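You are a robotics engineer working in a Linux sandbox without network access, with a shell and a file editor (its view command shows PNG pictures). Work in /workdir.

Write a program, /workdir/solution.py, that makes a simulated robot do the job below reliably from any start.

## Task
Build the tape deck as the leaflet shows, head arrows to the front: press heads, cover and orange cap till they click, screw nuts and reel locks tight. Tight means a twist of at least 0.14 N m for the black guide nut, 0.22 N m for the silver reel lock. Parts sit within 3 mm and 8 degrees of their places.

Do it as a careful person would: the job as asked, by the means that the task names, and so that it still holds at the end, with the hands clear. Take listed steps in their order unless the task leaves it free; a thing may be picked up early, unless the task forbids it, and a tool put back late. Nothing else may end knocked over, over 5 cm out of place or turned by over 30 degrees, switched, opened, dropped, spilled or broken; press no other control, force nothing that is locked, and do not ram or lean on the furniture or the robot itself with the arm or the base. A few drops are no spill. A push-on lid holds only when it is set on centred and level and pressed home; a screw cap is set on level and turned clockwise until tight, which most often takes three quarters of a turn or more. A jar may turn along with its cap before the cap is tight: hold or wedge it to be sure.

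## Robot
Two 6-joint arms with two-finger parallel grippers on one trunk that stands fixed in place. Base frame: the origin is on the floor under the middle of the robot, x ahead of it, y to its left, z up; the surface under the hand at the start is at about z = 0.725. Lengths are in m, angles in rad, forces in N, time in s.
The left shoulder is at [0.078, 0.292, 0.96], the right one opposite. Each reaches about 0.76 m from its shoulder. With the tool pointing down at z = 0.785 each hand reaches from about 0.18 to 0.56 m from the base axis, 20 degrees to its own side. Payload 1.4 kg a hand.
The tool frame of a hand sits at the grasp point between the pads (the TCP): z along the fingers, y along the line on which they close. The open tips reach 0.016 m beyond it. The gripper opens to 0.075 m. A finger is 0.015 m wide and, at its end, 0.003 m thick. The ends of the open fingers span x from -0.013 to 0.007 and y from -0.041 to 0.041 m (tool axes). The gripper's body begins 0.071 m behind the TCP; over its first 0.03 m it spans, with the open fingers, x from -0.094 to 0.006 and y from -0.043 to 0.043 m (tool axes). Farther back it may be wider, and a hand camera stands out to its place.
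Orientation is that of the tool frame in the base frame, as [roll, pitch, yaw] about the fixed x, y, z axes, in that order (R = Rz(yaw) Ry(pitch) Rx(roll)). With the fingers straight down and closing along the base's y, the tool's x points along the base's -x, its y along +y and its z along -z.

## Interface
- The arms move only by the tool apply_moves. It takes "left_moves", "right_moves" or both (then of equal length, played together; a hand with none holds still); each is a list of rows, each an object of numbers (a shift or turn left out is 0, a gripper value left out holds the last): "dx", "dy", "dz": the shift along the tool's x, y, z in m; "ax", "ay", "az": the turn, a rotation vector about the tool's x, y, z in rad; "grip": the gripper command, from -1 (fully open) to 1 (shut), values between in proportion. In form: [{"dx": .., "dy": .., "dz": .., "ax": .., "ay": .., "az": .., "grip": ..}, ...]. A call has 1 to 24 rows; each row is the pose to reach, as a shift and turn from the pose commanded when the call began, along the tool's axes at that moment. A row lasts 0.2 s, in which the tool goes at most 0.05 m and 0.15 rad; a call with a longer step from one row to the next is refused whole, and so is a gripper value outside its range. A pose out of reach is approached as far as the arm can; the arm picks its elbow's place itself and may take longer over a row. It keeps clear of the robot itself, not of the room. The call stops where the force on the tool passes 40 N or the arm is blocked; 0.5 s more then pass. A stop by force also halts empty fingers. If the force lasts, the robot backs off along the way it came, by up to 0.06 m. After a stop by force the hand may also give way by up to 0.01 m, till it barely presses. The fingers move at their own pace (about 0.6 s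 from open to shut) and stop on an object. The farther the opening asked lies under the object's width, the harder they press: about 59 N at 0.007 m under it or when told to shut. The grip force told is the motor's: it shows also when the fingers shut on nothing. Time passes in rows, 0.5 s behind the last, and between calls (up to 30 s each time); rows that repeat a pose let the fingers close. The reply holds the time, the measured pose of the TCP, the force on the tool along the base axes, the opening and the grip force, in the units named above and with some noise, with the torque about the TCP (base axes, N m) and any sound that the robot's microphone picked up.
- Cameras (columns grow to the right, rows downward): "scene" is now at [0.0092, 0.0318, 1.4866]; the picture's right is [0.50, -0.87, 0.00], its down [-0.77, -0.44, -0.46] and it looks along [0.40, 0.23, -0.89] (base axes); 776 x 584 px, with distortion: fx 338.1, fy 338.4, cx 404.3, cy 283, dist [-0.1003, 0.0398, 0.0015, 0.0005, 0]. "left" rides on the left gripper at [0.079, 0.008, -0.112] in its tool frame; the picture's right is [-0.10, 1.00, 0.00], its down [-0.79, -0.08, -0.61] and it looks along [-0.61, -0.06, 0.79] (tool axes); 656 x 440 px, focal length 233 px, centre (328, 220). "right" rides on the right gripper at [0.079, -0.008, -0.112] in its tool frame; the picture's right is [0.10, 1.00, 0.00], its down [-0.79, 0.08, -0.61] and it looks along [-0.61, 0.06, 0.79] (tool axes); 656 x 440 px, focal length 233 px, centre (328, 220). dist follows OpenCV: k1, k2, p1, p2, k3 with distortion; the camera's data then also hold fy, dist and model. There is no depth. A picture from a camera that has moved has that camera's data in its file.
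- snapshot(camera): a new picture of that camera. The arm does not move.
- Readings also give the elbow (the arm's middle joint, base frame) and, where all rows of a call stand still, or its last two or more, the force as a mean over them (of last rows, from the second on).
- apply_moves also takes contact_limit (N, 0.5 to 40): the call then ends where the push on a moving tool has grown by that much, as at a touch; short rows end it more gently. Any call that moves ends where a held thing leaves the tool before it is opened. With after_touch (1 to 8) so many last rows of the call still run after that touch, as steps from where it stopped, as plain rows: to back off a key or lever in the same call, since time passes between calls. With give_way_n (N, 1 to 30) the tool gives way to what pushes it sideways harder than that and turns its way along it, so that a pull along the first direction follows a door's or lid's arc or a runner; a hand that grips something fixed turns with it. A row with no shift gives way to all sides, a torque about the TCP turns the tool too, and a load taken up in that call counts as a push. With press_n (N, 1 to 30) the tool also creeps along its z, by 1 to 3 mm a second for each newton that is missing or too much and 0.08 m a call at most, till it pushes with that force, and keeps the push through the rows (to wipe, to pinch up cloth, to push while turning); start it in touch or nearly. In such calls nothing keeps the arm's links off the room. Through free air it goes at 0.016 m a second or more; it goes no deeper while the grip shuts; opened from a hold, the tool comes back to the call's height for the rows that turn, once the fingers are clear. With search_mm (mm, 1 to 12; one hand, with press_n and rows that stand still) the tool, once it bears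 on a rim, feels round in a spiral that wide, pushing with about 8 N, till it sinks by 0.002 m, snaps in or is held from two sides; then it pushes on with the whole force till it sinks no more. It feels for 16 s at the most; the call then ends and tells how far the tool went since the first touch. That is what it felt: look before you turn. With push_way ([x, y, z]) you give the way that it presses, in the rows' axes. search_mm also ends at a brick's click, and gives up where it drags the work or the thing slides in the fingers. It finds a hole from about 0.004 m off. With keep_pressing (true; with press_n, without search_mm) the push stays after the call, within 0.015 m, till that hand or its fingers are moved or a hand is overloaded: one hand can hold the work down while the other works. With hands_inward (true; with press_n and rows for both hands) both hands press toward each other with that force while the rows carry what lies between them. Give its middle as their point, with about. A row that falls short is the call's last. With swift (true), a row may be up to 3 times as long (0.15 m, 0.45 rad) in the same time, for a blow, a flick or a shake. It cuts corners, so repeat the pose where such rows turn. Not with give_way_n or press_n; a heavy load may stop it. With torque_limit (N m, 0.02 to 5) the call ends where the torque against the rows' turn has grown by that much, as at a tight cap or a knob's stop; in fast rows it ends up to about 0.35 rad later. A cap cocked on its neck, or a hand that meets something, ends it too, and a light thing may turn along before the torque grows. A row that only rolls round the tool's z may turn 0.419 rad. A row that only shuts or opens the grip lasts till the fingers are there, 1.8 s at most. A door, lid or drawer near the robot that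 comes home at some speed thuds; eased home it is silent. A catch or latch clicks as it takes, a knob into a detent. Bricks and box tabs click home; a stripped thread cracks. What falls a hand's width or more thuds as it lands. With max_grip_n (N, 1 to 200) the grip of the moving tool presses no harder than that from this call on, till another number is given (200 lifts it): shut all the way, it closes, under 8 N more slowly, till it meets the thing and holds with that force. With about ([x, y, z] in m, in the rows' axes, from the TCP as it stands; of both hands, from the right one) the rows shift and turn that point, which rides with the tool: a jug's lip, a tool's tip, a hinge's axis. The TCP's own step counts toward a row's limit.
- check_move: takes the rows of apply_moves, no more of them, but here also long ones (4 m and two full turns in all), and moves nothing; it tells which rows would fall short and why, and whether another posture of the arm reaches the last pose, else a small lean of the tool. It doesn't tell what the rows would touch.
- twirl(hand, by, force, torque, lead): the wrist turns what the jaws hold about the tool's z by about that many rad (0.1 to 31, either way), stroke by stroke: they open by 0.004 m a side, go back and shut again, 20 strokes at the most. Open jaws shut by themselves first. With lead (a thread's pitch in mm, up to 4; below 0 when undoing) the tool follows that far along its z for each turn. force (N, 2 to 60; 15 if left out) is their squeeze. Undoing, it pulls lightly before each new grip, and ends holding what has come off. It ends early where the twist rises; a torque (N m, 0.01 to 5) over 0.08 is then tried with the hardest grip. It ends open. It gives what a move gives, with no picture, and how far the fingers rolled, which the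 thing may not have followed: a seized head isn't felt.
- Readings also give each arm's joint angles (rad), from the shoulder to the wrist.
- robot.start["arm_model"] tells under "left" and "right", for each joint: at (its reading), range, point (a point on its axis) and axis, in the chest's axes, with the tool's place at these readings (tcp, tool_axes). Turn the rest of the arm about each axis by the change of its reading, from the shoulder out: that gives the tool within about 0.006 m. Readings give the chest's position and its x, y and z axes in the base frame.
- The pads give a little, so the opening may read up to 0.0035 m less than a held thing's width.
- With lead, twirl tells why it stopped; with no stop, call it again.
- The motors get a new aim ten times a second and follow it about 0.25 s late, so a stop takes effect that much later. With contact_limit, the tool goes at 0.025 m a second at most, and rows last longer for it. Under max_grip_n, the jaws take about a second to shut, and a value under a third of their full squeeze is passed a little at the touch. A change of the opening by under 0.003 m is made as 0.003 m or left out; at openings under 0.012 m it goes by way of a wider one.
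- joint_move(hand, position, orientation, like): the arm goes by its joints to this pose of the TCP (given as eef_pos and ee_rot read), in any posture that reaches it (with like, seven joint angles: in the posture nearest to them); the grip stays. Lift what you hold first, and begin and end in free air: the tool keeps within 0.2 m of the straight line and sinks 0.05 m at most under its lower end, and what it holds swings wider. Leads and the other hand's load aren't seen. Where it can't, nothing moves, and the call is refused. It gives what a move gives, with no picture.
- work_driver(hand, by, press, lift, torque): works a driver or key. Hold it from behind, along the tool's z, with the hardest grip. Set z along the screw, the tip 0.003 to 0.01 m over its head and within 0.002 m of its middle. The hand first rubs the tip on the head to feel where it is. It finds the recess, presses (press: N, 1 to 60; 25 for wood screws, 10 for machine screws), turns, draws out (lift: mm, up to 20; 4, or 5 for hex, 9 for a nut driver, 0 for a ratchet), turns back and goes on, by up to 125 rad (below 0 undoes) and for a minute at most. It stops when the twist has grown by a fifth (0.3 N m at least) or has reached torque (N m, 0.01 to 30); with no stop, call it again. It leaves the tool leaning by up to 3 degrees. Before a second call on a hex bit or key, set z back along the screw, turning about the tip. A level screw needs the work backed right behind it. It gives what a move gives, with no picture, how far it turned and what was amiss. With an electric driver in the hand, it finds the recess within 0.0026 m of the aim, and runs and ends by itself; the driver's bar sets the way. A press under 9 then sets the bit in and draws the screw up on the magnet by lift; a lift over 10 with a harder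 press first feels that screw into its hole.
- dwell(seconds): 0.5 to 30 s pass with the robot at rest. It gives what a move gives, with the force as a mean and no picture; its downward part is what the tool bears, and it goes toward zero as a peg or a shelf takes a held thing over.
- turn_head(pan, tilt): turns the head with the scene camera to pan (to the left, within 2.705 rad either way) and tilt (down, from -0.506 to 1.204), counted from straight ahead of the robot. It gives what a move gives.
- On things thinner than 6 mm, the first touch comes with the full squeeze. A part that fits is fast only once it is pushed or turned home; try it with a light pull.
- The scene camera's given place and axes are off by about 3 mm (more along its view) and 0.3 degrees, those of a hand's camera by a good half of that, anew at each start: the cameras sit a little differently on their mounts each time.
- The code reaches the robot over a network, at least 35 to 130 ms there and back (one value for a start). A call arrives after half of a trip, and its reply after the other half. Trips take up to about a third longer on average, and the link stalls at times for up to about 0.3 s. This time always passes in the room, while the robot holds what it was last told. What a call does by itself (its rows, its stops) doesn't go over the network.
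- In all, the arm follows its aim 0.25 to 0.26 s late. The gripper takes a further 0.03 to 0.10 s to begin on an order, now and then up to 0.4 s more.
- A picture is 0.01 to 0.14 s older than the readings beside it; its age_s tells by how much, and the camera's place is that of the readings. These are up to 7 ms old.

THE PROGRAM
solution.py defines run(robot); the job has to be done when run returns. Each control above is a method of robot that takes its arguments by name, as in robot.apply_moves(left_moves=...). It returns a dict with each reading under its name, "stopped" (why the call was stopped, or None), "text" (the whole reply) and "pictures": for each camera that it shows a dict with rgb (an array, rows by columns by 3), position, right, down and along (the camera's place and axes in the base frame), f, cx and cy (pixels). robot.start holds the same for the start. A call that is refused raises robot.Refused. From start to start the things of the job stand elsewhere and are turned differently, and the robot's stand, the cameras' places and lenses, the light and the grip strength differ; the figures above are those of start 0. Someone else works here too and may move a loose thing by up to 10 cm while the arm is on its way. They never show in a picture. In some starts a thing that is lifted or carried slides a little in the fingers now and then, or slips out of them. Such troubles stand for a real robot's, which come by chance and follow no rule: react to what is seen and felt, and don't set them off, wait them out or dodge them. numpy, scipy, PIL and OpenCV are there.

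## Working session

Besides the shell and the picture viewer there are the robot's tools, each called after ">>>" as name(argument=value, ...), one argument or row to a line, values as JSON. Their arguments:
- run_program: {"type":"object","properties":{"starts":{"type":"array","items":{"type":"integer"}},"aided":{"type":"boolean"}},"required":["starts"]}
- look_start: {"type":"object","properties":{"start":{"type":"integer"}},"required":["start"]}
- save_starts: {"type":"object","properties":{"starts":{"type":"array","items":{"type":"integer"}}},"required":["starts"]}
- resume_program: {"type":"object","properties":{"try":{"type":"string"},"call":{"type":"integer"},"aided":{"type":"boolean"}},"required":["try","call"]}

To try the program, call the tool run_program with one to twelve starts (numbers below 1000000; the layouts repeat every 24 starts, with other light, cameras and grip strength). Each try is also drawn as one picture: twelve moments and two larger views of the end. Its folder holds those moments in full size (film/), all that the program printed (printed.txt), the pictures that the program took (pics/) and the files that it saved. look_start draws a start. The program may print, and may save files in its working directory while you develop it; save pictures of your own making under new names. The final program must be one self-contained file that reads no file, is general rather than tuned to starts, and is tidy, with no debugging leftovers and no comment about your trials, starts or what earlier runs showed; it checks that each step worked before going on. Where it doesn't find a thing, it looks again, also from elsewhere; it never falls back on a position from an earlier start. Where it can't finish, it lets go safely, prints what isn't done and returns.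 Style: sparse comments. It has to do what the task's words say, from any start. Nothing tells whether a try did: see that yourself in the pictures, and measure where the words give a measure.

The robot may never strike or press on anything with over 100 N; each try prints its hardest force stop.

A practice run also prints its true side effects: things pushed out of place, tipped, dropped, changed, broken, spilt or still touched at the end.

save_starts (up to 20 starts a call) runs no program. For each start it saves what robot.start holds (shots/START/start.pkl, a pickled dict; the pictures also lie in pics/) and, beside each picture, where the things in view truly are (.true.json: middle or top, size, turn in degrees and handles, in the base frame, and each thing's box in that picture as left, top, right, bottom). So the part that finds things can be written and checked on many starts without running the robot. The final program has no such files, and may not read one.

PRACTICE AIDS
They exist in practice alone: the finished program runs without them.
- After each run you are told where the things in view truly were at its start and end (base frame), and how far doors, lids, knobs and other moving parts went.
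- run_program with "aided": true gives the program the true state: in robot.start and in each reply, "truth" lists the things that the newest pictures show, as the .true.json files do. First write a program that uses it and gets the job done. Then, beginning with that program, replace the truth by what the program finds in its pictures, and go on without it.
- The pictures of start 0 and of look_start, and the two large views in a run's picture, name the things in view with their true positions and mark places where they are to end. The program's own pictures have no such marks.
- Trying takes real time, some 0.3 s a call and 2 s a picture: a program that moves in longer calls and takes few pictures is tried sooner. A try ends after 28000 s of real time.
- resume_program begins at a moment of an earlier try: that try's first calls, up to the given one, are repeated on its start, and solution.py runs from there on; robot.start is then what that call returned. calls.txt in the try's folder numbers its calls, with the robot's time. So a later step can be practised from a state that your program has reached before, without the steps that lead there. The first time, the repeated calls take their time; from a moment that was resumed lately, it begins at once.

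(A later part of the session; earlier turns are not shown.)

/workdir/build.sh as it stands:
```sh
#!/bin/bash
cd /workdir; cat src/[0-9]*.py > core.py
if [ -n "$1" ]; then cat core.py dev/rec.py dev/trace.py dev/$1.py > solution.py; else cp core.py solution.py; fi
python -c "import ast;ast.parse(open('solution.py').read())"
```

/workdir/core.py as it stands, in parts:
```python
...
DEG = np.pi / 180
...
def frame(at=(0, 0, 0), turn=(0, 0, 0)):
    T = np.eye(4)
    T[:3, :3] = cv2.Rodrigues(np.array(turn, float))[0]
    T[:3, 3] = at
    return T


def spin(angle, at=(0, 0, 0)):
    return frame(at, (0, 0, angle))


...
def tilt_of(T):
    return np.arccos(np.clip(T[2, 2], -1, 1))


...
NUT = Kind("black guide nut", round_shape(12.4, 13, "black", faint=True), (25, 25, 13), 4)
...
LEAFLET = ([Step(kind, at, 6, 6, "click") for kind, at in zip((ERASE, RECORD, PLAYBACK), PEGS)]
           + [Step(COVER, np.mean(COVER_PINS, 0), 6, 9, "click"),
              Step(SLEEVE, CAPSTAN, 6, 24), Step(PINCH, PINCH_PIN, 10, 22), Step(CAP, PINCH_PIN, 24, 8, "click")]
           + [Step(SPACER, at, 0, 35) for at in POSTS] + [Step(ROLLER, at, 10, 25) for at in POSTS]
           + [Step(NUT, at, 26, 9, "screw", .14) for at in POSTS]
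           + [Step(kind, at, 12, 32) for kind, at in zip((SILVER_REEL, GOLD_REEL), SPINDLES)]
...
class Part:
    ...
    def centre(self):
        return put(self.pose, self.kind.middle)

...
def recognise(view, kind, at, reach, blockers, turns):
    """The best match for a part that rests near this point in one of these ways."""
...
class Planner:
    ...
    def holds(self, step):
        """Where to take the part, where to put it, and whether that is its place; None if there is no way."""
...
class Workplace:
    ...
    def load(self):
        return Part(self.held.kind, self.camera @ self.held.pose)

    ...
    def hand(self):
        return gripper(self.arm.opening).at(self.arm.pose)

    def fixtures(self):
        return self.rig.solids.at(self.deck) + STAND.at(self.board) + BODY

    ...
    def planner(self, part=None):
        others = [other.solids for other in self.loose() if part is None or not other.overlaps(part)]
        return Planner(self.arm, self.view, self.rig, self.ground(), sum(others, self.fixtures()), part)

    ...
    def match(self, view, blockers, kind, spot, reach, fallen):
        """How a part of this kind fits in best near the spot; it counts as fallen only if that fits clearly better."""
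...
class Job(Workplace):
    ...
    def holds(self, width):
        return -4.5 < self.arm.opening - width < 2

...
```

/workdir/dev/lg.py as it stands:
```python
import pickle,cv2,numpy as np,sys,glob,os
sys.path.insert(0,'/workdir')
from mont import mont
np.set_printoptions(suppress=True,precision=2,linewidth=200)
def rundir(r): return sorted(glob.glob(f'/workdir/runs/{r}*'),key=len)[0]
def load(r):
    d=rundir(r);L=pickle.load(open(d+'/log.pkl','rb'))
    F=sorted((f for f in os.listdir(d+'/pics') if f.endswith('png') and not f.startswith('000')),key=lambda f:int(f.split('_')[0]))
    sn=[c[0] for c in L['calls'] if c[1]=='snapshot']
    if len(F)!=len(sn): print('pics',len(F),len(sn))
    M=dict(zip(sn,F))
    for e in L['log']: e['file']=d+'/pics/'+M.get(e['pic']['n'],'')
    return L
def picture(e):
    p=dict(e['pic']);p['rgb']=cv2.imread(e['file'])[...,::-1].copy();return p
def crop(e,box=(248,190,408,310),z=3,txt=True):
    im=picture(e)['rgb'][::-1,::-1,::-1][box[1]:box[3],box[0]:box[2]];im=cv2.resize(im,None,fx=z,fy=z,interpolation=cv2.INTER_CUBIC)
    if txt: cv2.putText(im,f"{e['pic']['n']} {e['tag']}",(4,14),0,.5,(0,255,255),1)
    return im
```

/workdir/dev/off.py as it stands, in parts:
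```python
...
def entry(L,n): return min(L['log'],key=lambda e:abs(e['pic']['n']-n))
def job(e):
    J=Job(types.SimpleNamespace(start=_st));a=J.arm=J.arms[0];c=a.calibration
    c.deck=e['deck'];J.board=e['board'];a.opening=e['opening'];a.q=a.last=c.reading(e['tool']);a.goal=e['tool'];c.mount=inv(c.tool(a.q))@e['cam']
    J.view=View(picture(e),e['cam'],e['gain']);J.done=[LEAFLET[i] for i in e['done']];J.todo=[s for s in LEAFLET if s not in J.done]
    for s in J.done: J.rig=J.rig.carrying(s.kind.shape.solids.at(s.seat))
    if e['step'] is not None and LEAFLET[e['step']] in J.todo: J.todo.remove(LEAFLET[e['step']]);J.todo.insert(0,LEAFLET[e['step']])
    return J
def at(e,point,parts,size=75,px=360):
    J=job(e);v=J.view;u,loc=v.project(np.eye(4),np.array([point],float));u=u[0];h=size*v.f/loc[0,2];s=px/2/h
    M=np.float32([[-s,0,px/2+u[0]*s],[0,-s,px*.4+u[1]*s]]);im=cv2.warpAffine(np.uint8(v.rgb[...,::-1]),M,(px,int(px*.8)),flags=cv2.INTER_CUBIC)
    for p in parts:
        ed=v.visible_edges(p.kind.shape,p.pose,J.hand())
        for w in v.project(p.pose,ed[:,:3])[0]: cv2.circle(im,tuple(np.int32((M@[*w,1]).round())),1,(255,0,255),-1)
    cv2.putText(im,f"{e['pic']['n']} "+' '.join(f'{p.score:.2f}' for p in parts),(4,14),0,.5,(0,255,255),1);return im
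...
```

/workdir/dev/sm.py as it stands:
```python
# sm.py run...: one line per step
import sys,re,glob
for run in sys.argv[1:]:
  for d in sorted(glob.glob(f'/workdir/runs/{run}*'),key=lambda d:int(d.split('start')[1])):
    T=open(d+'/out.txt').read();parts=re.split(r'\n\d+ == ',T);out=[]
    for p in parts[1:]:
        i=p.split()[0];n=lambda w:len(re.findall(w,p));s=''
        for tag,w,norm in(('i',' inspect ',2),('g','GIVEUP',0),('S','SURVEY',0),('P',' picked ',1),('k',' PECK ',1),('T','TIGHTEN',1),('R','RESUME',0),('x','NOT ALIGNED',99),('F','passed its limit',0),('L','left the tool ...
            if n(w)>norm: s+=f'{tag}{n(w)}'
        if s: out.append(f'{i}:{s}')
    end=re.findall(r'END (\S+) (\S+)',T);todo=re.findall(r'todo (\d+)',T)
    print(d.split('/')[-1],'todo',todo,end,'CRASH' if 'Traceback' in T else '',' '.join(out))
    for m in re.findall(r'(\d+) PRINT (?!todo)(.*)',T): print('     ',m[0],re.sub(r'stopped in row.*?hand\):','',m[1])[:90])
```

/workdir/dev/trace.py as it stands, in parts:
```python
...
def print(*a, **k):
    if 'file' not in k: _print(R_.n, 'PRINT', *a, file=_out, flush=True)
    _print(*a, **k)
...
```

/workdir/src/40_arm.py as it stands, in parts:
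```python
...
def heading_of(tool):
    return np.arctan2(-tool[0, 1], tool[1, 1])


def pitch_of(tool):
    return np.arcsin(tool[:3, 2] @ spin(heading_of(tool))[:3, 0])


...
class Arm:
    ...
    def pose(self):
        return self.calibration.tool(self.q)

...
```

```bash
cd /workdir; python dev/sm.py 019 | cut -c1-230 | head -70; cat dev/l.sh; cat /tmp/rp.py; cat dev/off.py
```

```text
019_start0 todo ['0'] [('2011.8', '87.37')]  3:k4 6:P2k7R1 12:i4R3 14:i4P3k7R2O3 16:P2R1O1
      279 orange roller cap: it does not go on
      475 black guide nut: it is not between the fingers
      482 black guide nut: it is not between the fingers
      489 black guide nut: it is not between the fingers
      625 empty gold reel: the hand's camera does not find the deck
      729 empty gold reel: it does not go on
      860 silver reel lock: the deck is not to be seen
      955 failed []
019_start2 todo ['0'] [('2083.1', '191.76')]  9:i4P2 11:i3 14:i3S1P3k2R1L2O2 15:i4P3k7R2O1 16:i9g7S1R5
      566 empty gold reel:  the held thing left the tool; the commanded pose is now the measured one
      684 silver reel lock: it does not go on
      712 silver reel lock: the deck is not to be seen
      847 silver reel lock: it is not between the fingers
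      874 silver reel lock: the fingers do not get a good hold of it
      915 silver reel lock: the fingers do not get a good hold of it
      956 silver reel lock: the fingers do not get a good hold of it
      997 silver reel lock: the fingers do not get a good hold of it
      1016 silver reel lock: the fingers do not get a good hold of it
      1016 SKIP the silver reel lock has failed 6 times
      1017 failed [16]
019_start3 todo ['0'] [('2731.5', '504.61')]  4:i60g14S5R5 7:k2 11:T2R1 14:i3S1P3R1L2O2 15:k2 16:i6P6R5O6
      150 capstan sleeve: the fingers do not get a good hold of it
      201 capstan sleeve: the fingers do not get a good hold of it
      212 capstan sleeve: it is not between the fingers
      302 capstan sleeve: none is found that can be taken
      371 capstan sleeve: the fingers do not get a good hold of it
      452 capstan sleeve: none is found that can be taken
      452 SKIP the capstan sleeve has failed 6 times
      656 black guide nut: a pose is out of reach
      821 empty gold reel:  the held thing left the tool; the commanded pose is now the measured one
      981 silver reel lock: the deck is not to be seen
      1006 silver reel lock: the deck is not to be seen
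      1031 silver reel lock: the deck is not to be seen
      1056 silver reel lock: the deck is not to be seen
      1081 silver reel lock: the deck is not to be seen
      1106 silver reel lock: the deck is not to be seen
      1106 SKIP the silver reel lock has failed 6 times
      1110 failed [4, 16]
019_start5 todo ['0'] [('1676.8', '169.27')]  10:i5g2P2 14:P2R1O2 15:i13g1S1R5O1 16:i8R5
      514 empty gold reel:  the arm was blocked; the commanded pose is now the measured one
      566 silver reel lock: the deck is not to be seen
      592 silver reel lock: it is not between the fingers
      599 silver reel lock: it is not between the fingers
      606 silver reel lock: it is not between the fingers
      613 silver reel lock: it is not between the fingers
      620 silver reel lock: it is not between the fingers
      620 SKIP the silver reel lock has failed 6 times
      625 silver reel lock: it is not between the fingers
      656 silver reel lock: the fingers do not get a good hold of it
      685 silver reel lock: the fingers do not get a good hold of it
      716 silver reel lock: the fingers do not get a good hold of it
      739 silver reel lock: the fingers do not get a good hold of it
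      762 silver reel lock: the fingers do not get a good hold of it
      762 SKIP the silver reel lock has failed 6 times
      763 failed [15, 16]
019_start6 todo ['1'] [('3952.0', '566.03')]  2:S1 3:k3 8:P2 10:i3P2R1 12:i32g2S1R5 14:i121S26R5x472O2
      335 guide roller: it is not between the fingers
      520 black guide nut: the fingers do not get a good hold of it
      568 black guide nut: it is not between the fingers
      589 black guide nut: the fingers do not get a good hold of it
      605 black guide nut: it is not between the fingers
      624 black guide nut: the fingers do not get a good hold of it
      643 black guide nut: the fingers do not get a good hold of it
      643 SKIP the black guide nut has failed 6 times
      695 empty gold reel: the hand's camera does not find the deck
      749 empty gold reel: none is found that can be taken
      880 empty gold reel: none is found that can be taken
      1136 empty gold reel: none is found that can be taken
      1457 empty gold reel: none is found that can be taken
#!/bin/bash
# l.sh run_start from to [drop-regex] [width]: condensed log between call numbers
awk -v a=$2 -v b=$3 '$1>=a && $1<=b' /workdir/runs/$1/out.txt | grep -v "look [a-z]* *\[\|${4:-zzzz}" | sed 's/  */ /g; s/\[ /[/g; s/ \]/]/g; s/array(//g; s/\. / /g; s/\.\]/]/g; s/look .* NOT ALIGNED.*/NA/; s/stopped in row.*hand)://' | cut -c1-${5:-140} | awk '{ if ($2=="NA") {printf "%sx ", $1} else print }'
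# replay of the real filter on logged pictures
import sys;sys.path.insert(0,'/workdir/dev')
from off import *
import json,re
def replay(r,end,show=()):
    L=load(r);d=rundir(r);st=dict(L['start']);st['pictures']={c:dict(json.load(open(f'{d}/pics/000_{c}.json')),rgb=np.zeros((9,9,3))) for c in('left','right')}
    J=Job(types.SimpleNamespace(start=st));a=J.arm=J.arms[0];c=a.calibration;E=L['log'];c.deck=spin(yaw_of(E[0]['deck']),(*E[0]['deck'][:2,3],787));J.board=E[0]['board']
    T=open(d+'/out.txt').read();F={int(k):(float(h),float(t)) for k,h,t in re.findall(r'(\d+)\s+feel (\S+) corr \[.*?\] tips (\S+)',T)};out=[];na=0;mv=[];TD=None
    for k,e in enumerate(E):
        n=e['pic']['n']
        if n>end: break
        c.moved(e['q']-a.q);a.q=e['q'];a.opening=e['opening'];J.view=View(picture(e),J.camera,e['gain'])
        while len(J.done)<len(e['done']):
            s=LEAFLET[e['done'][len(J.done)]];J.todo.remove(s);J.todo.insert(0,s);J.tick_off()
        J.held=e['held'] and Part(K[e['held'][0]],e['held'][1])
        if k==0: c.saw(a.q,lock_on(J.view,J.rig,J.deck,c.doubt(a.q),J.hand()));c.forget();J.view.pose=J.camera
        b=a.pose;sh=J.align();na+=bool(e['aligned']) and sh<.6
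        if k>3 and sh>.6: mv.append(twist(b,a.pose)[:3])
        if n in F and abs(F[n][1])<2:
            t=fingertips(a.pose,a.opening);t=t[t[:,2].argmin()];h=787 if F[n][0]>760 else F[n][0];out.append(f'{h:.0f}:{h-t[2]:+.1f}');c.touched(a.q,t,h)
        for t in e['truth'] or []:
            if 'deck' in t['name']: TD=spin(t['yaw']*DEG,(t['centre'][0]*1e3,t['centre'][1]*1e3,t['centre'][2]*1e3+3))
        if n in show: yield J,e,c.deck@inv(TD)
    print(r,'lost',na,'rms',np.sqrt(np.mean(np.square(mv),0)),'base',c.x[15:17]/DEG,' '.join(out))
if __name__=='__main__':
    for n in (0,3,11,22,23): list(replay(f'019_start{n}',520))
# offline Job from a log entry
import sys;sys.path.insert(0,'/workdir/dev')
from show import *
import types,time
_st=pickle.load(open('/workdir/shots/0/start.pkl','rb'))
def entry(L,n): return min(L['log'],key=lambda e:abs(e['pic']['n']-n))
def job(e):
    J=Job(types.SimpleNamespace(start=_st));a=J.arm=J.arms[0];c=a.calibration
    c.deck=e['deck'];J.board=e['board'];a.opening=e['opening'];a.q=a.last=c.reading(e['tool']);a.goal=e['tool'];c.mount=inv(c.tool(a.q))@e['cam']
    J.view=View(picture(e),e['cam'],e['gain']);J.done=[LEAFLET[i] for i in e['done']];J.todo=[s for s in LEAFLET if s not in J.done]
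    for s in J.done: J.rig=J.rig.carrying(s.kind.shape.solids.at(s.seat))
    if e['step'] is not None and LEAFLET[e['step']] in J.todo: J.todo.remove(LEAFLET[e['step']]);J.todo.insert(0,LEAFLET[e['step']])
    return J
def at(e,point,parts,size=75,px=360):
    J=job(e);v=J.view;u,loc=v.project(np.eye(4),np.array([point],float));u=u[0];h=size*v.f/loc[0,2];s=px/2/h
    M=np.float32([[-s,0,px/2+u[0]*s],[0,-s,px*.4+u[1]*s]]);im=cv2.warpAffine(np.uint8(v.rgb[...,::-1]),M,(px,int(px*.8)),flags=cv2.INTER_CUBIC)
    for p in parts:
        ed=v.visible_edges(p.kind.shape,p.pose,J.hand())
        for w in v.project(p.pose,ed[:,:3])[0]: cv2.circle(im,tuple(np.int32((M@[*w,1]).round())),1,(255,0,255),-1)
    cv2.putText(im,f"{e['pic']['n']} "+' '.join(f'{p.score:.2f}' for p in parts),(4,14),0,.5,(0,255,255),1);return im
def desc(p): return f"{p.score:.2f} {p.centre.round()} yaw {yaw_of(p.pose)/DEG:.0f} roll {np.arctan2(p.pose[2,1],p.pose[2,2])/DEG:.0f} slope {np.arcsin(p.pose[2,0])/DEG:.0f} low {p.low:.0f}"
```

```bash
cd /workdir; dev/l.sh 019_start6 480 645 'zzz' 150 | head -60; echo; dev/l.sh 019_start2 835 920 | head -40
```

```text
486 inspect 0.81 moved [1.9 1.5 4.5] t-e [-0.3 0.2 0.9] tilt 90/90 
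488 inspect 0.78 moved [-1 0.4 0.1] t-e [0.8 -0.2 0.8] tilt 90/90 
491 inspect 0.71 moved [0.2 -1.2 -0] t-e [0.5 0.9 0.9] tilt 90/90 
494 inspect 0.79 moved [-0.5 0.6 0.3] t-e [1 0.3 0.7] tilt 90/90 
497 inspect 0.41 moved [0.5 0.5 -0.1] t-e [0.5 -0.2 0.8] tilt 90/90 
497 GIVEUP 0.41 [296 253 737] 90
500 inspect None at [382 -53 737] was 0.26 
502 SURVEY [] reel lock 0.95 [449 -3 744] t0; silve reel 0.84 [602 589 749] t0; gold reel 0.83 [600 52 750] t0; reel lock 0.88 [452 645 744] t0; guide
504 inspect 0.63 moved [-15.3 10.3 3.8] t-e [49.7 98 14.2] tilt 0/42 
504 plan False [384 353 805] pitch 15 take 21 43 [9 19 32 -68 -3 -7] place 28 43 [49 34 58 -143 8 8]
506 between 0.59 t-e [51.3 100.2 11.6] tilt 0/44 miss [-0.6 -2.4 2.5]
508 between 0.55 t-e [53.9 100 8.9] tilt 0/44 miss [-1.4 0.4 1.5]
511 between 0.58 t-e [55.4 99.8 7.5] tilt 0/44 miss [-1.8 1.1 2.4]
513 between 0.56 t-e [56.7 100.9 6.3] tilt 0/43 miss [-1.1 -0.7 1.4]
516 between 0.53 t-e [57.6 100.3 5.1] tilt 0/43 miss [-1.3 1.8 0.3]
519 between 0.61 t-e [58.3 102.1 4.4] tilt 0/44 miss [-1.3 -2.7 -0]
520 PRINT black guide nut: the fingers do not get a good hold of it
520 RESUME
523 SITS 0.04 [0 0 1.9] 0 truth ([-136.3, 62.1, -80.8]), -90, 90)
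525 inspect None at [384 353 805] was 0.63 [('black guide nut', 0.31)]
527 inspect None at [400 313 800] was 0.44 [('black guide nut', 0.36)]
529 inspect None at [404 208 794] was 0.45 
532 inspect 0.77 moved [-0.7 0.2 0.1] t-e [0.9 -0.1 1] tilt 90/90 
535 inspect 0.42 moved [0.6 0.3 0.1] t-e [0.4 -0.4 0.9] tilt 90/90 
538 inspect 0.79 moved [-0.7 -0.5 -0.1] t-e [1.1 0.1 1] tilt 90/90 
541 inspect 0.59 moved [0.5 -0.1 -0.1] t-e [0.6 0.2 1.1] tilt 90/90 
544 inspect 0.77 moved [-0.4 0 0.2] t-e [0.9 0.2 0.9] tilt 90/90 
544 GIVEUP 0.77 [296 253 737] 90
547 inspect None at [399 184 800] was 0.39 
549 inspect None at [407 272 794] was 0.37 [('black guide nut', 0.34)]
551 inspect None at [403 308 794] was 0.36 
553 inspect 0.38 moved [7.6 9.4 5.7] t-e [21.1 6.3 18.9] tilt 0/90 
555 inspect None at [413 445 800] was 0.38 
557 inspect 0.76 moved [10 -4.6 -6.5] t-e [-117.3 -5.9 -56.4] tilt 90/180 
559 inspect 0.65 moved [-5.4 1.8 0] t-e [-111.9 -7.6 -56.5] tilt 90/0 
561 inspect None at [409 261 795] was 0.65 
563 inspect 0.44 moved [10.3 0 7.5] t-e [-84.9 189.5 19.7] tilt 0/43 
563 plan False [519 261 799] pitch 10 take 28 43 [-6 49 -17 -41 -6 -33] place 32 43 [-49 34 57 -142 -9 -6]
565 between 0.46 t-e [-84.9 190.8 18.5] tilt 0/45 miss [-0.9 -1.9 -0.3]
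568 PRINT black guide nut: it is not between the fingers
568 RESUME
571 SITS 0.06 [0.1 -0 9.3] 0 truth ([-136.3, 62.1, -80.9]), -90, 90)
573 inspect 0.45 moved [-0.3 4.3 1.6] t-e [-84.5 185.2 18.2] tilt 0/38 
573 plan False [518 266 801] pitch 5 take 30 43 [-6 54 -25 -34 -3 -33] place 28 43 [-50 30 49 -121 -7 -6]
575 between 0.43 t-e [-83.3 184.7 17.1] tilt 0/31 miss [-3.6 1.1 -2.6]
577 between 0.47 t-e [-81.3 185.6 17] tilt 0/33 miss [-3.2 -1.2 -0.7]
580 between 0.47 t-e [-79.2 187.5 16.5] tilt 0/33 miss [-2.8 -2.4 -0.7]
582 between 0.45 t-e [-78 188.9 15.9] tilt 0/34 miss [-1.6 -2 0.5]
585 between 0.47 t-e [-76.6 190 15.5] tilt 0/35 miss [-1.1 -1.6 1.1]
588 between 0.47 t-e [-75.8 191.1 15.1] tilt 0/36 miss [0.5 -0.1 0.3]
589 PRINT black guide nut: the fingers do not get a good hold of it
589 RESUME
592 SITS 0.01 [0.1 -0 2.1] 0 truth ([-136.3, 62.1, -80.9]), -90, 90)
594 inspect 0.46 moved [-1.6 -3.3 1.1] t-e [-82.9 188.5 17.1] tilt 0/42 
594 plan False [517 262 802] pitch 10 take 26 43 [-5 49 -17 -43 -5 -22] place 31 43 [-49 34 57 -142 -9 -6]
596 between 0.36 t-e [-83.3 189.9 16.5] tilt 0/47 miss [-0.6 -0.4 -0.2]
599 between 0.27 t-e [-82.7 190.4 15.7] tilt 0/44 miss [-0.4 0.3 0.8]
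602 between 0.34 t-e [-82.7 189.7 15.5] tilt 0/43 miss [-0.2 1.4 -0.7]
605 PRINT black guide nut: it is not between the fingers
605 RESUME

835x 835 between 0.45 t-e [-63.3 -49 24.9] tilt 0/33 miss [0.5 -1.8 -5.5]
837x 837 between 0.39 t-e [-62.6 -50.1 25.1] tilt 0/32 miss [-2.8 0.2 -1.5]
840x 840 between 0.41 t-e [-65.9 -50.2 26.8] tilt 0/32 miss [1.2 -0.3 -4.5]
842x 842 between 0.32 t-e [-65.8 -49.8 27.4] tilt 0/31 miss [-1.8 -0.8 -0.2]
845x 845 between 0.34 t-e [-67.9 -48.7 28.4] tilt 0/30 miss [0.8 -2.1 -2.8]
847x 847 PRINT silver reel lock: it is not between the fingers
847 RESUME
850x 850 SITS 0.08 [0.1 -0 8.8] 0 truth ([0.7, 166 , -0.4]), 98, 0)
852x 852 inspect 0.66 moved [0.7 -3.6 2] t-e [-62.2 -46.1 20.9] tilt 0/44 
852 plan False [618 395 806] pitch 25 take 33 49 [10 62 -42 -44 -5 -15] place 31 49 [48 33 58 -141 10 7]
854x 854 between 0.35 t-e [-62.1 -47.4 22.1] tilt 0/51 miss [-1.1 0.6 -11]
856x 856 between 0.36 t-e [-61.9 -48 21.1] tilt 0/50 miss [-2 1.5 -10.4]
858x 858 between 0.36 t-e [-59.5 -49.9 18.8] tilt 0/48 miss [-2.3 1.5 -8.5]
860x 860 between 0.33 t-e [-56.2 -50.5 16.4] tilt 0/47 miss [-4.6 1 -6]
863x 863 between 0.55 t-e [-55 -49.9 13.1] tilt 0/37 miss [-1 -1.2 -2.5]
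865x 865 between 0.54 t-e [-53.8 -50 12.5] tilt 0/37 miss [-1.8 0.4 -1.8]
867x 867 between 0.47 t-e [-51.9 -50.3 11.3] tilt 0/36 miss [-2.2 0.4 -1.7]
870x 870 between 0.5 t-e [-51 -50.3 11] tilt 0/36 miss [-2 -0.3 -0.6]
873x 873 between 0.51 t-e [-50 -50.2 10.7] tilt 0/36 miss [-0.8 0.8 -0.2]
874 PRINT silver reel lock: the fingers do not get a good hold of it
874 RESUME
877x 877 SITS 0.05 [0.1 0 9.7] 0 truth ([0.7, 165 , -0.4]), 98, 0)
879x 879 inspect 0.75 moved [0.2 -2.4 0] t-e [-62.3 -44.6 20.9] tilt 0/43 
879 plan False [618 392 806] pitch 25 take 32 49 [10 62 -41 -45 -3 -10] place 32 49 [48 33 58 -141 10 7]
881x 881 between 0.28 t-e [-61.6 -44.4 19.9] tilt 0/46 miss [-2.6 -1.2 -8.6]
883x 883 between 0.57 t-e [-60.9 -42.8 17] tilt 0/38 miss [-2.4 -1.4 -5.9]
885x 885 between 0.52 t-e [-60.5 -42.1 17] tilt 0/37 miss [-3 -1 -5.6]
887x 887 between 0.53 t-e [-59.5 -41.9 15.9] tilt 0/37 miss [-1.9 -0.7 -5.3]
890x 890 between 0.51 t-e [-58.5 -41.8 15.5] tilt 0/38 miss [-2.4 -0.1 -4.4]
892x 892 between 0.46 t-e [-57.3 -41.8 14.7] tilt 0/37 miss [-2.3 0.6 -4.2]
894x 894 between 0.43 t-e [-56.1 -41.8 14] tilt 0/37 miss [-0 0.7 -3.3]
896x 896 between 0.38 t-e [-56.4 -40.9 14.6] tilt 0/37 miss [0.3 -1.4 -4]
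899x 899 between 0.37 t-e [-57.3 -40.1 15.1] tilt 0/36 miss [-0.1 -1.5 -4.4]
901x 901 between 0.37 t-e [-57.3 -39.6 14.8] tilt 0/37 miss [-0.8 -0.7 -4.1]
903x 903 between 0.32 t-e [-57.4 -38.7 14.9] tilt 0/37 miss [0.9 -1.6 -3.9]
905x 905 between 0.3 t-e [-58.4 -38.1 15.2] tilt 0/36 miss [0.3 0.5 -5.2]
908x 908 between 0.31 t-e [-58.2 -38.1 14.8] tilt 0/37 miss [1 -0.9 -4.7]
910x 910 between 0.35 t-e [-58.3 -38.3 14.8] tilt 0/37 miss [0.1 1.2 -4.6]
912x 912 between 0.28 t-e [-62.3 -37.6 16.4] tilt 0/35 miss [3.4 -1.3 -7.4]
914x 914 between 0.39 t-e [-62.8 -37.6 16.2] tilt 0/37 miss [-0.7 -1.7 -7]
```

```bash
cd /workdir; ./build.sh; cat dev/show.py | head -30; cat > /tmp/h1.py <<'E'
import sys;sys.path.insert(0,'/workdir/dev')
from off import *
def study(r,ns,kind,spot):
    L=load(r);ims=[]
    for n in ns:
        e=entry(L,n);J=job(e);b=J.hand()+J.fixtures();s=np.array(spot,float)
        p=J.match(J.view,b,kind,s,12,True)
        ax=p.pose[:3,2];hd=np.arctan2(ax[1],ax[0])
        flip=recognise(J.view,kind,s,12,b,[spin(np.pi)@frame(turn=Rotation.from_matrix(p.pose[:3,:3]).as_rotvec())])
        J.sightings=[p];plan=J.planner(p).holds([t for t in LEAFLET if t.kind is kind][0])
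        print(n,f'{p.score:.2f} flip {flip.score:.2f}',p.centre.round(),'axis',round(hd/DEG),round(tilt_of(p.pose)/DEG),'tool hd',round(heading_of(e['tool'])/DEG),round(pitch_of(e['tool'])/DEG),'plan',plan and (round(heading_of(plan[0].pose)/DEG),round(pitch_of(plan[0].pose)/DEG),round(plan[0].cost),round(pitch_of(plan[1].pose)/DEG)))
        ims.append(at(e,p.centre,[p],40,300))
    return ims
ims=study('019_start6',(486,488,491,494,497),NUT,(296,253,725))
cv2.imwrite('/workdir/v/a.png',np.hstack(ims))
E
python /tmp/h1.py; grep -n "== 10" runs/019_start22/out.txt; 
```

```text
# show.py run n1 n2 ... : crops round the fingers, with the model's held part drawn in
import sys;sys.path.insert(0,'/workdir/dev')
from lg import *
from core import *
K={k.name:k for k in KINDS}
def draw(e,parts=(),box=(248,180,408,300),z=3,gamma=.8):
    p=picture(e);v=View(p,e['cam']);im=np.uint8(255*(p['rgb']/255)**gamma)[::-1,::-1,::-1][box[1]:box[3],box[0]:box[2]];im=cv2.resize(im,None,fx=z,fy=z,interpolation=cv2.INTER_CUBIC)
    parts=list(parts)+([(K[e['held'][0]],e['cam']@e['held'][1])] if e.get('held') else [])
    for k,T in parts:
        ed=v.visible_edges(k.shape,T,gripper(e['opening']).at(e['tool']))
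        for u in v.project(T,ed[:,:3])[0]: cv2.circle(im,tuple(np.int32(((np.array([655,439])-u-box[:2]+.5)*z-.5).round())),1,(255,0,255),-1)
    cv2.putText(im,f"{e['pic']['n']} {e['tag']}",(4,14),0,.5,(0,255,255),1);return im
if __name__=='__main__':
    ims=[];box=(248,180,408,300);z=3
    for a in sys.argv[1:]:
        if a=='wide': box=(128,110,528,410);z=1.2
        elif a=='full': box=(0,0,656,440);z=.75
        elif a=='near': box=(248,180,408,300);z=3
        elif '_' in a: L=load(a)
        else: ims.append(draw(min(L['log'],key=lambda e:abs(e['pic']['n']-int(a))),box=box,z=z))
    mont(ims,'/workdir/v/a.png',3)
486 0.87 flip 0.48 [297. 253. 737.] axis -90 90 tool hd -61 3 plan (-90, -40, 31, 50)
488 1.01 flip 0.97 [296. 253. 737.] axis 89 90 tool hd -90 -39 plan (89, -40, 37, 50)
491 0.91 flip 0.87 [296. 252. 737.] axis -90 90 tool hd 88 -40 plan (-90, -40, 35, 50)
494 1.01 flip 1.00 [296. 253. 737.] axis -90 90 tool hd -90 -40 plan (-90, -40, 28, 50)
497 0.70 flip 0.49 [296. 252. 737.] axis 90 90 tool hd 91 -40 plan (90, -40, 31, 50)
398:379 == 10 guide roller clock 697.0 cpu 77
```

View /workdir/v/a.png

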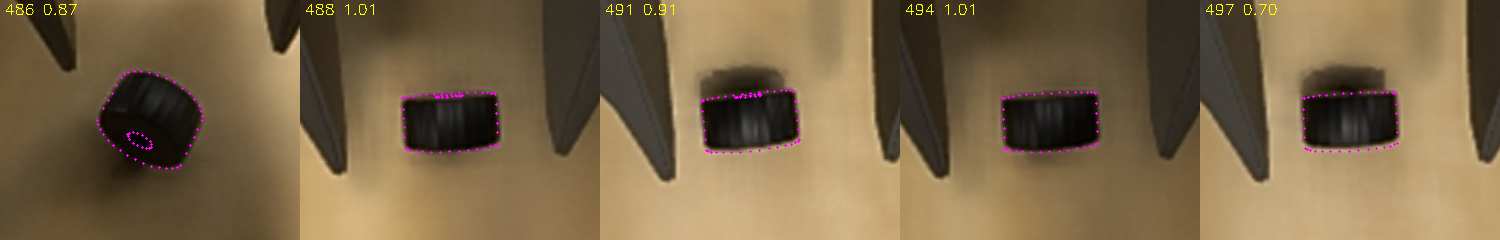

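```bash
cd /workdir; dev/l.sh 019_start22 379 470 | head -36; python - <<'E'
import sys;sys.path.insert(0,'/workdir/dev')
from off import *
L=load('019_start6');e=entry(L,488)
print([t for t in e['truth'] if 'nut' in t['name']])
E
```

```text
379 SITS 0.76 [-0.1 -0.2 0.7] 0 truth ([-0.2, -0.4, 0]), -2, 0)
379 == 10 guide roller clock 697.0 cpu 77
381 inspect None at [360 160 739] was 0.43 
384x 384 inspect None at [524 696 738] was 0.42 
386x 386 inspect None at [520 682 751] was 0.40 
389 inspect None at [354 32 740] was 0.37 
392x 392 inspect None at [310 590 733] was 0.35 
395x 395 inspect None at [584 -48 738] was 0.35 
397x 397 inspect None at [680 -21 742] was 0.35 
400 inspect None at [357 122 739] was 0.34 
403x 403 inspect None at [382 -36 752] was 0.34 
405x 405 inspect None at [667 -56 733] was 0.32 
405 GIVEUP 0.31 [729 -74 733] 0
405 GIVEUP 0.28 [691 -49 742] 37
408x 408 inspect None at [649 492 743] was 0.28 
411x 411 inspect None at [373 849 738] was 0.26 
413x 415x 418x 420x 424x 428x 432x 432 SURVEY [] gold reel 0.84 [606 48 751] t0; reel lock 0.92 [457 -5 744] t0; reel lock 0.91 [456 644 744] t0; silve reel 0.70 [602 593 748]
434x 434 inspect None at [390 -257 738] was 0.45 
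437x 437 inspect 0.45 moved [26.5 -13.1 -15.6] t-e [-353.3 45.2 0.7] tilt 90/36 
439x 439 inspect None at [685 523 738] was 0.45 [('guide roller', 0.33)]
442x 442 inspect None at [548 -38 745] was 0.36 
445x 445 inspect 0.40 moved [1.5 1.4 0.2] t-e [-207 -153 1.2] tilt 90/90 
445 plan False [538 721 738] pitch 45 take 29 34 [48 69 -33 -79 -27 -31] place 21 44 [61 42 14 -61 -0 -2]
447x 447 feel 725.0 corr [-2 -1.8 -5] tips 0.39 Fz 2.8 mount [0.7 0.9 0.9] deck 785.82 0.75
447 PRINT guide roller: it is not between the fingers
447 RESUME
450 SITS 0.18 [0.1 -0 5.7] 0 truth ([-258.3, 30.7, 3.4]), -2, 0)
452x 452 inspect None at [538 721 738] was 0.40 
452 GIVEUP 0.33 [697 512 733] 0
454x 454 inspect 0.31 moved [-12.8 11.6 -1.8] t-e [-315.9 -100.4 -11.5] tilt 90/41 
454 GIVEUP 0.31 [647 668 751] 41
457x 457 inspect 0.53 moved [-5.3 -0.8 0.1] t-e [2.9 -2.6 1.5] tilt 90/90 
457 plan False [328 571 738] pitch -35 take 42 38 [60 73 -33 -16 -21 31] place 32 44 [52 33 62 -149 6 4]
459x 459 feel 725.0 corr [-0.6 0.1 -1.6] tips 0.29 Fz 4.0 mount [0.8 0.9 0.8] deck 785.77 0.73
459 between 0.47 t-e [3.7 -3.8 1.3] tilt 90/90 miss [0.7 -0.7 1.2]
461x 461 between 0.49 t-e [2.7 -3.6 1.2] tilt 90/90 miss [1.7 -0.7 -0.2]
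[{'name': 'black guide nut', 'centre': [0.438, 0.45, 0.82], 'size': [0.026, 0.026, 0.013], 'yaw': -60.0, 'tilt': 0, 'foot_top_z': [0.813, 0.826]}, {'name': 'black guide nut', 'centre': [0.302, 0.252, 0.738], 'size': [0.026, 0.026, 0.013], 'yaw': 180.0, 'tilt': 90, 'foot_top_z': [0.72, 0.756]}]
```

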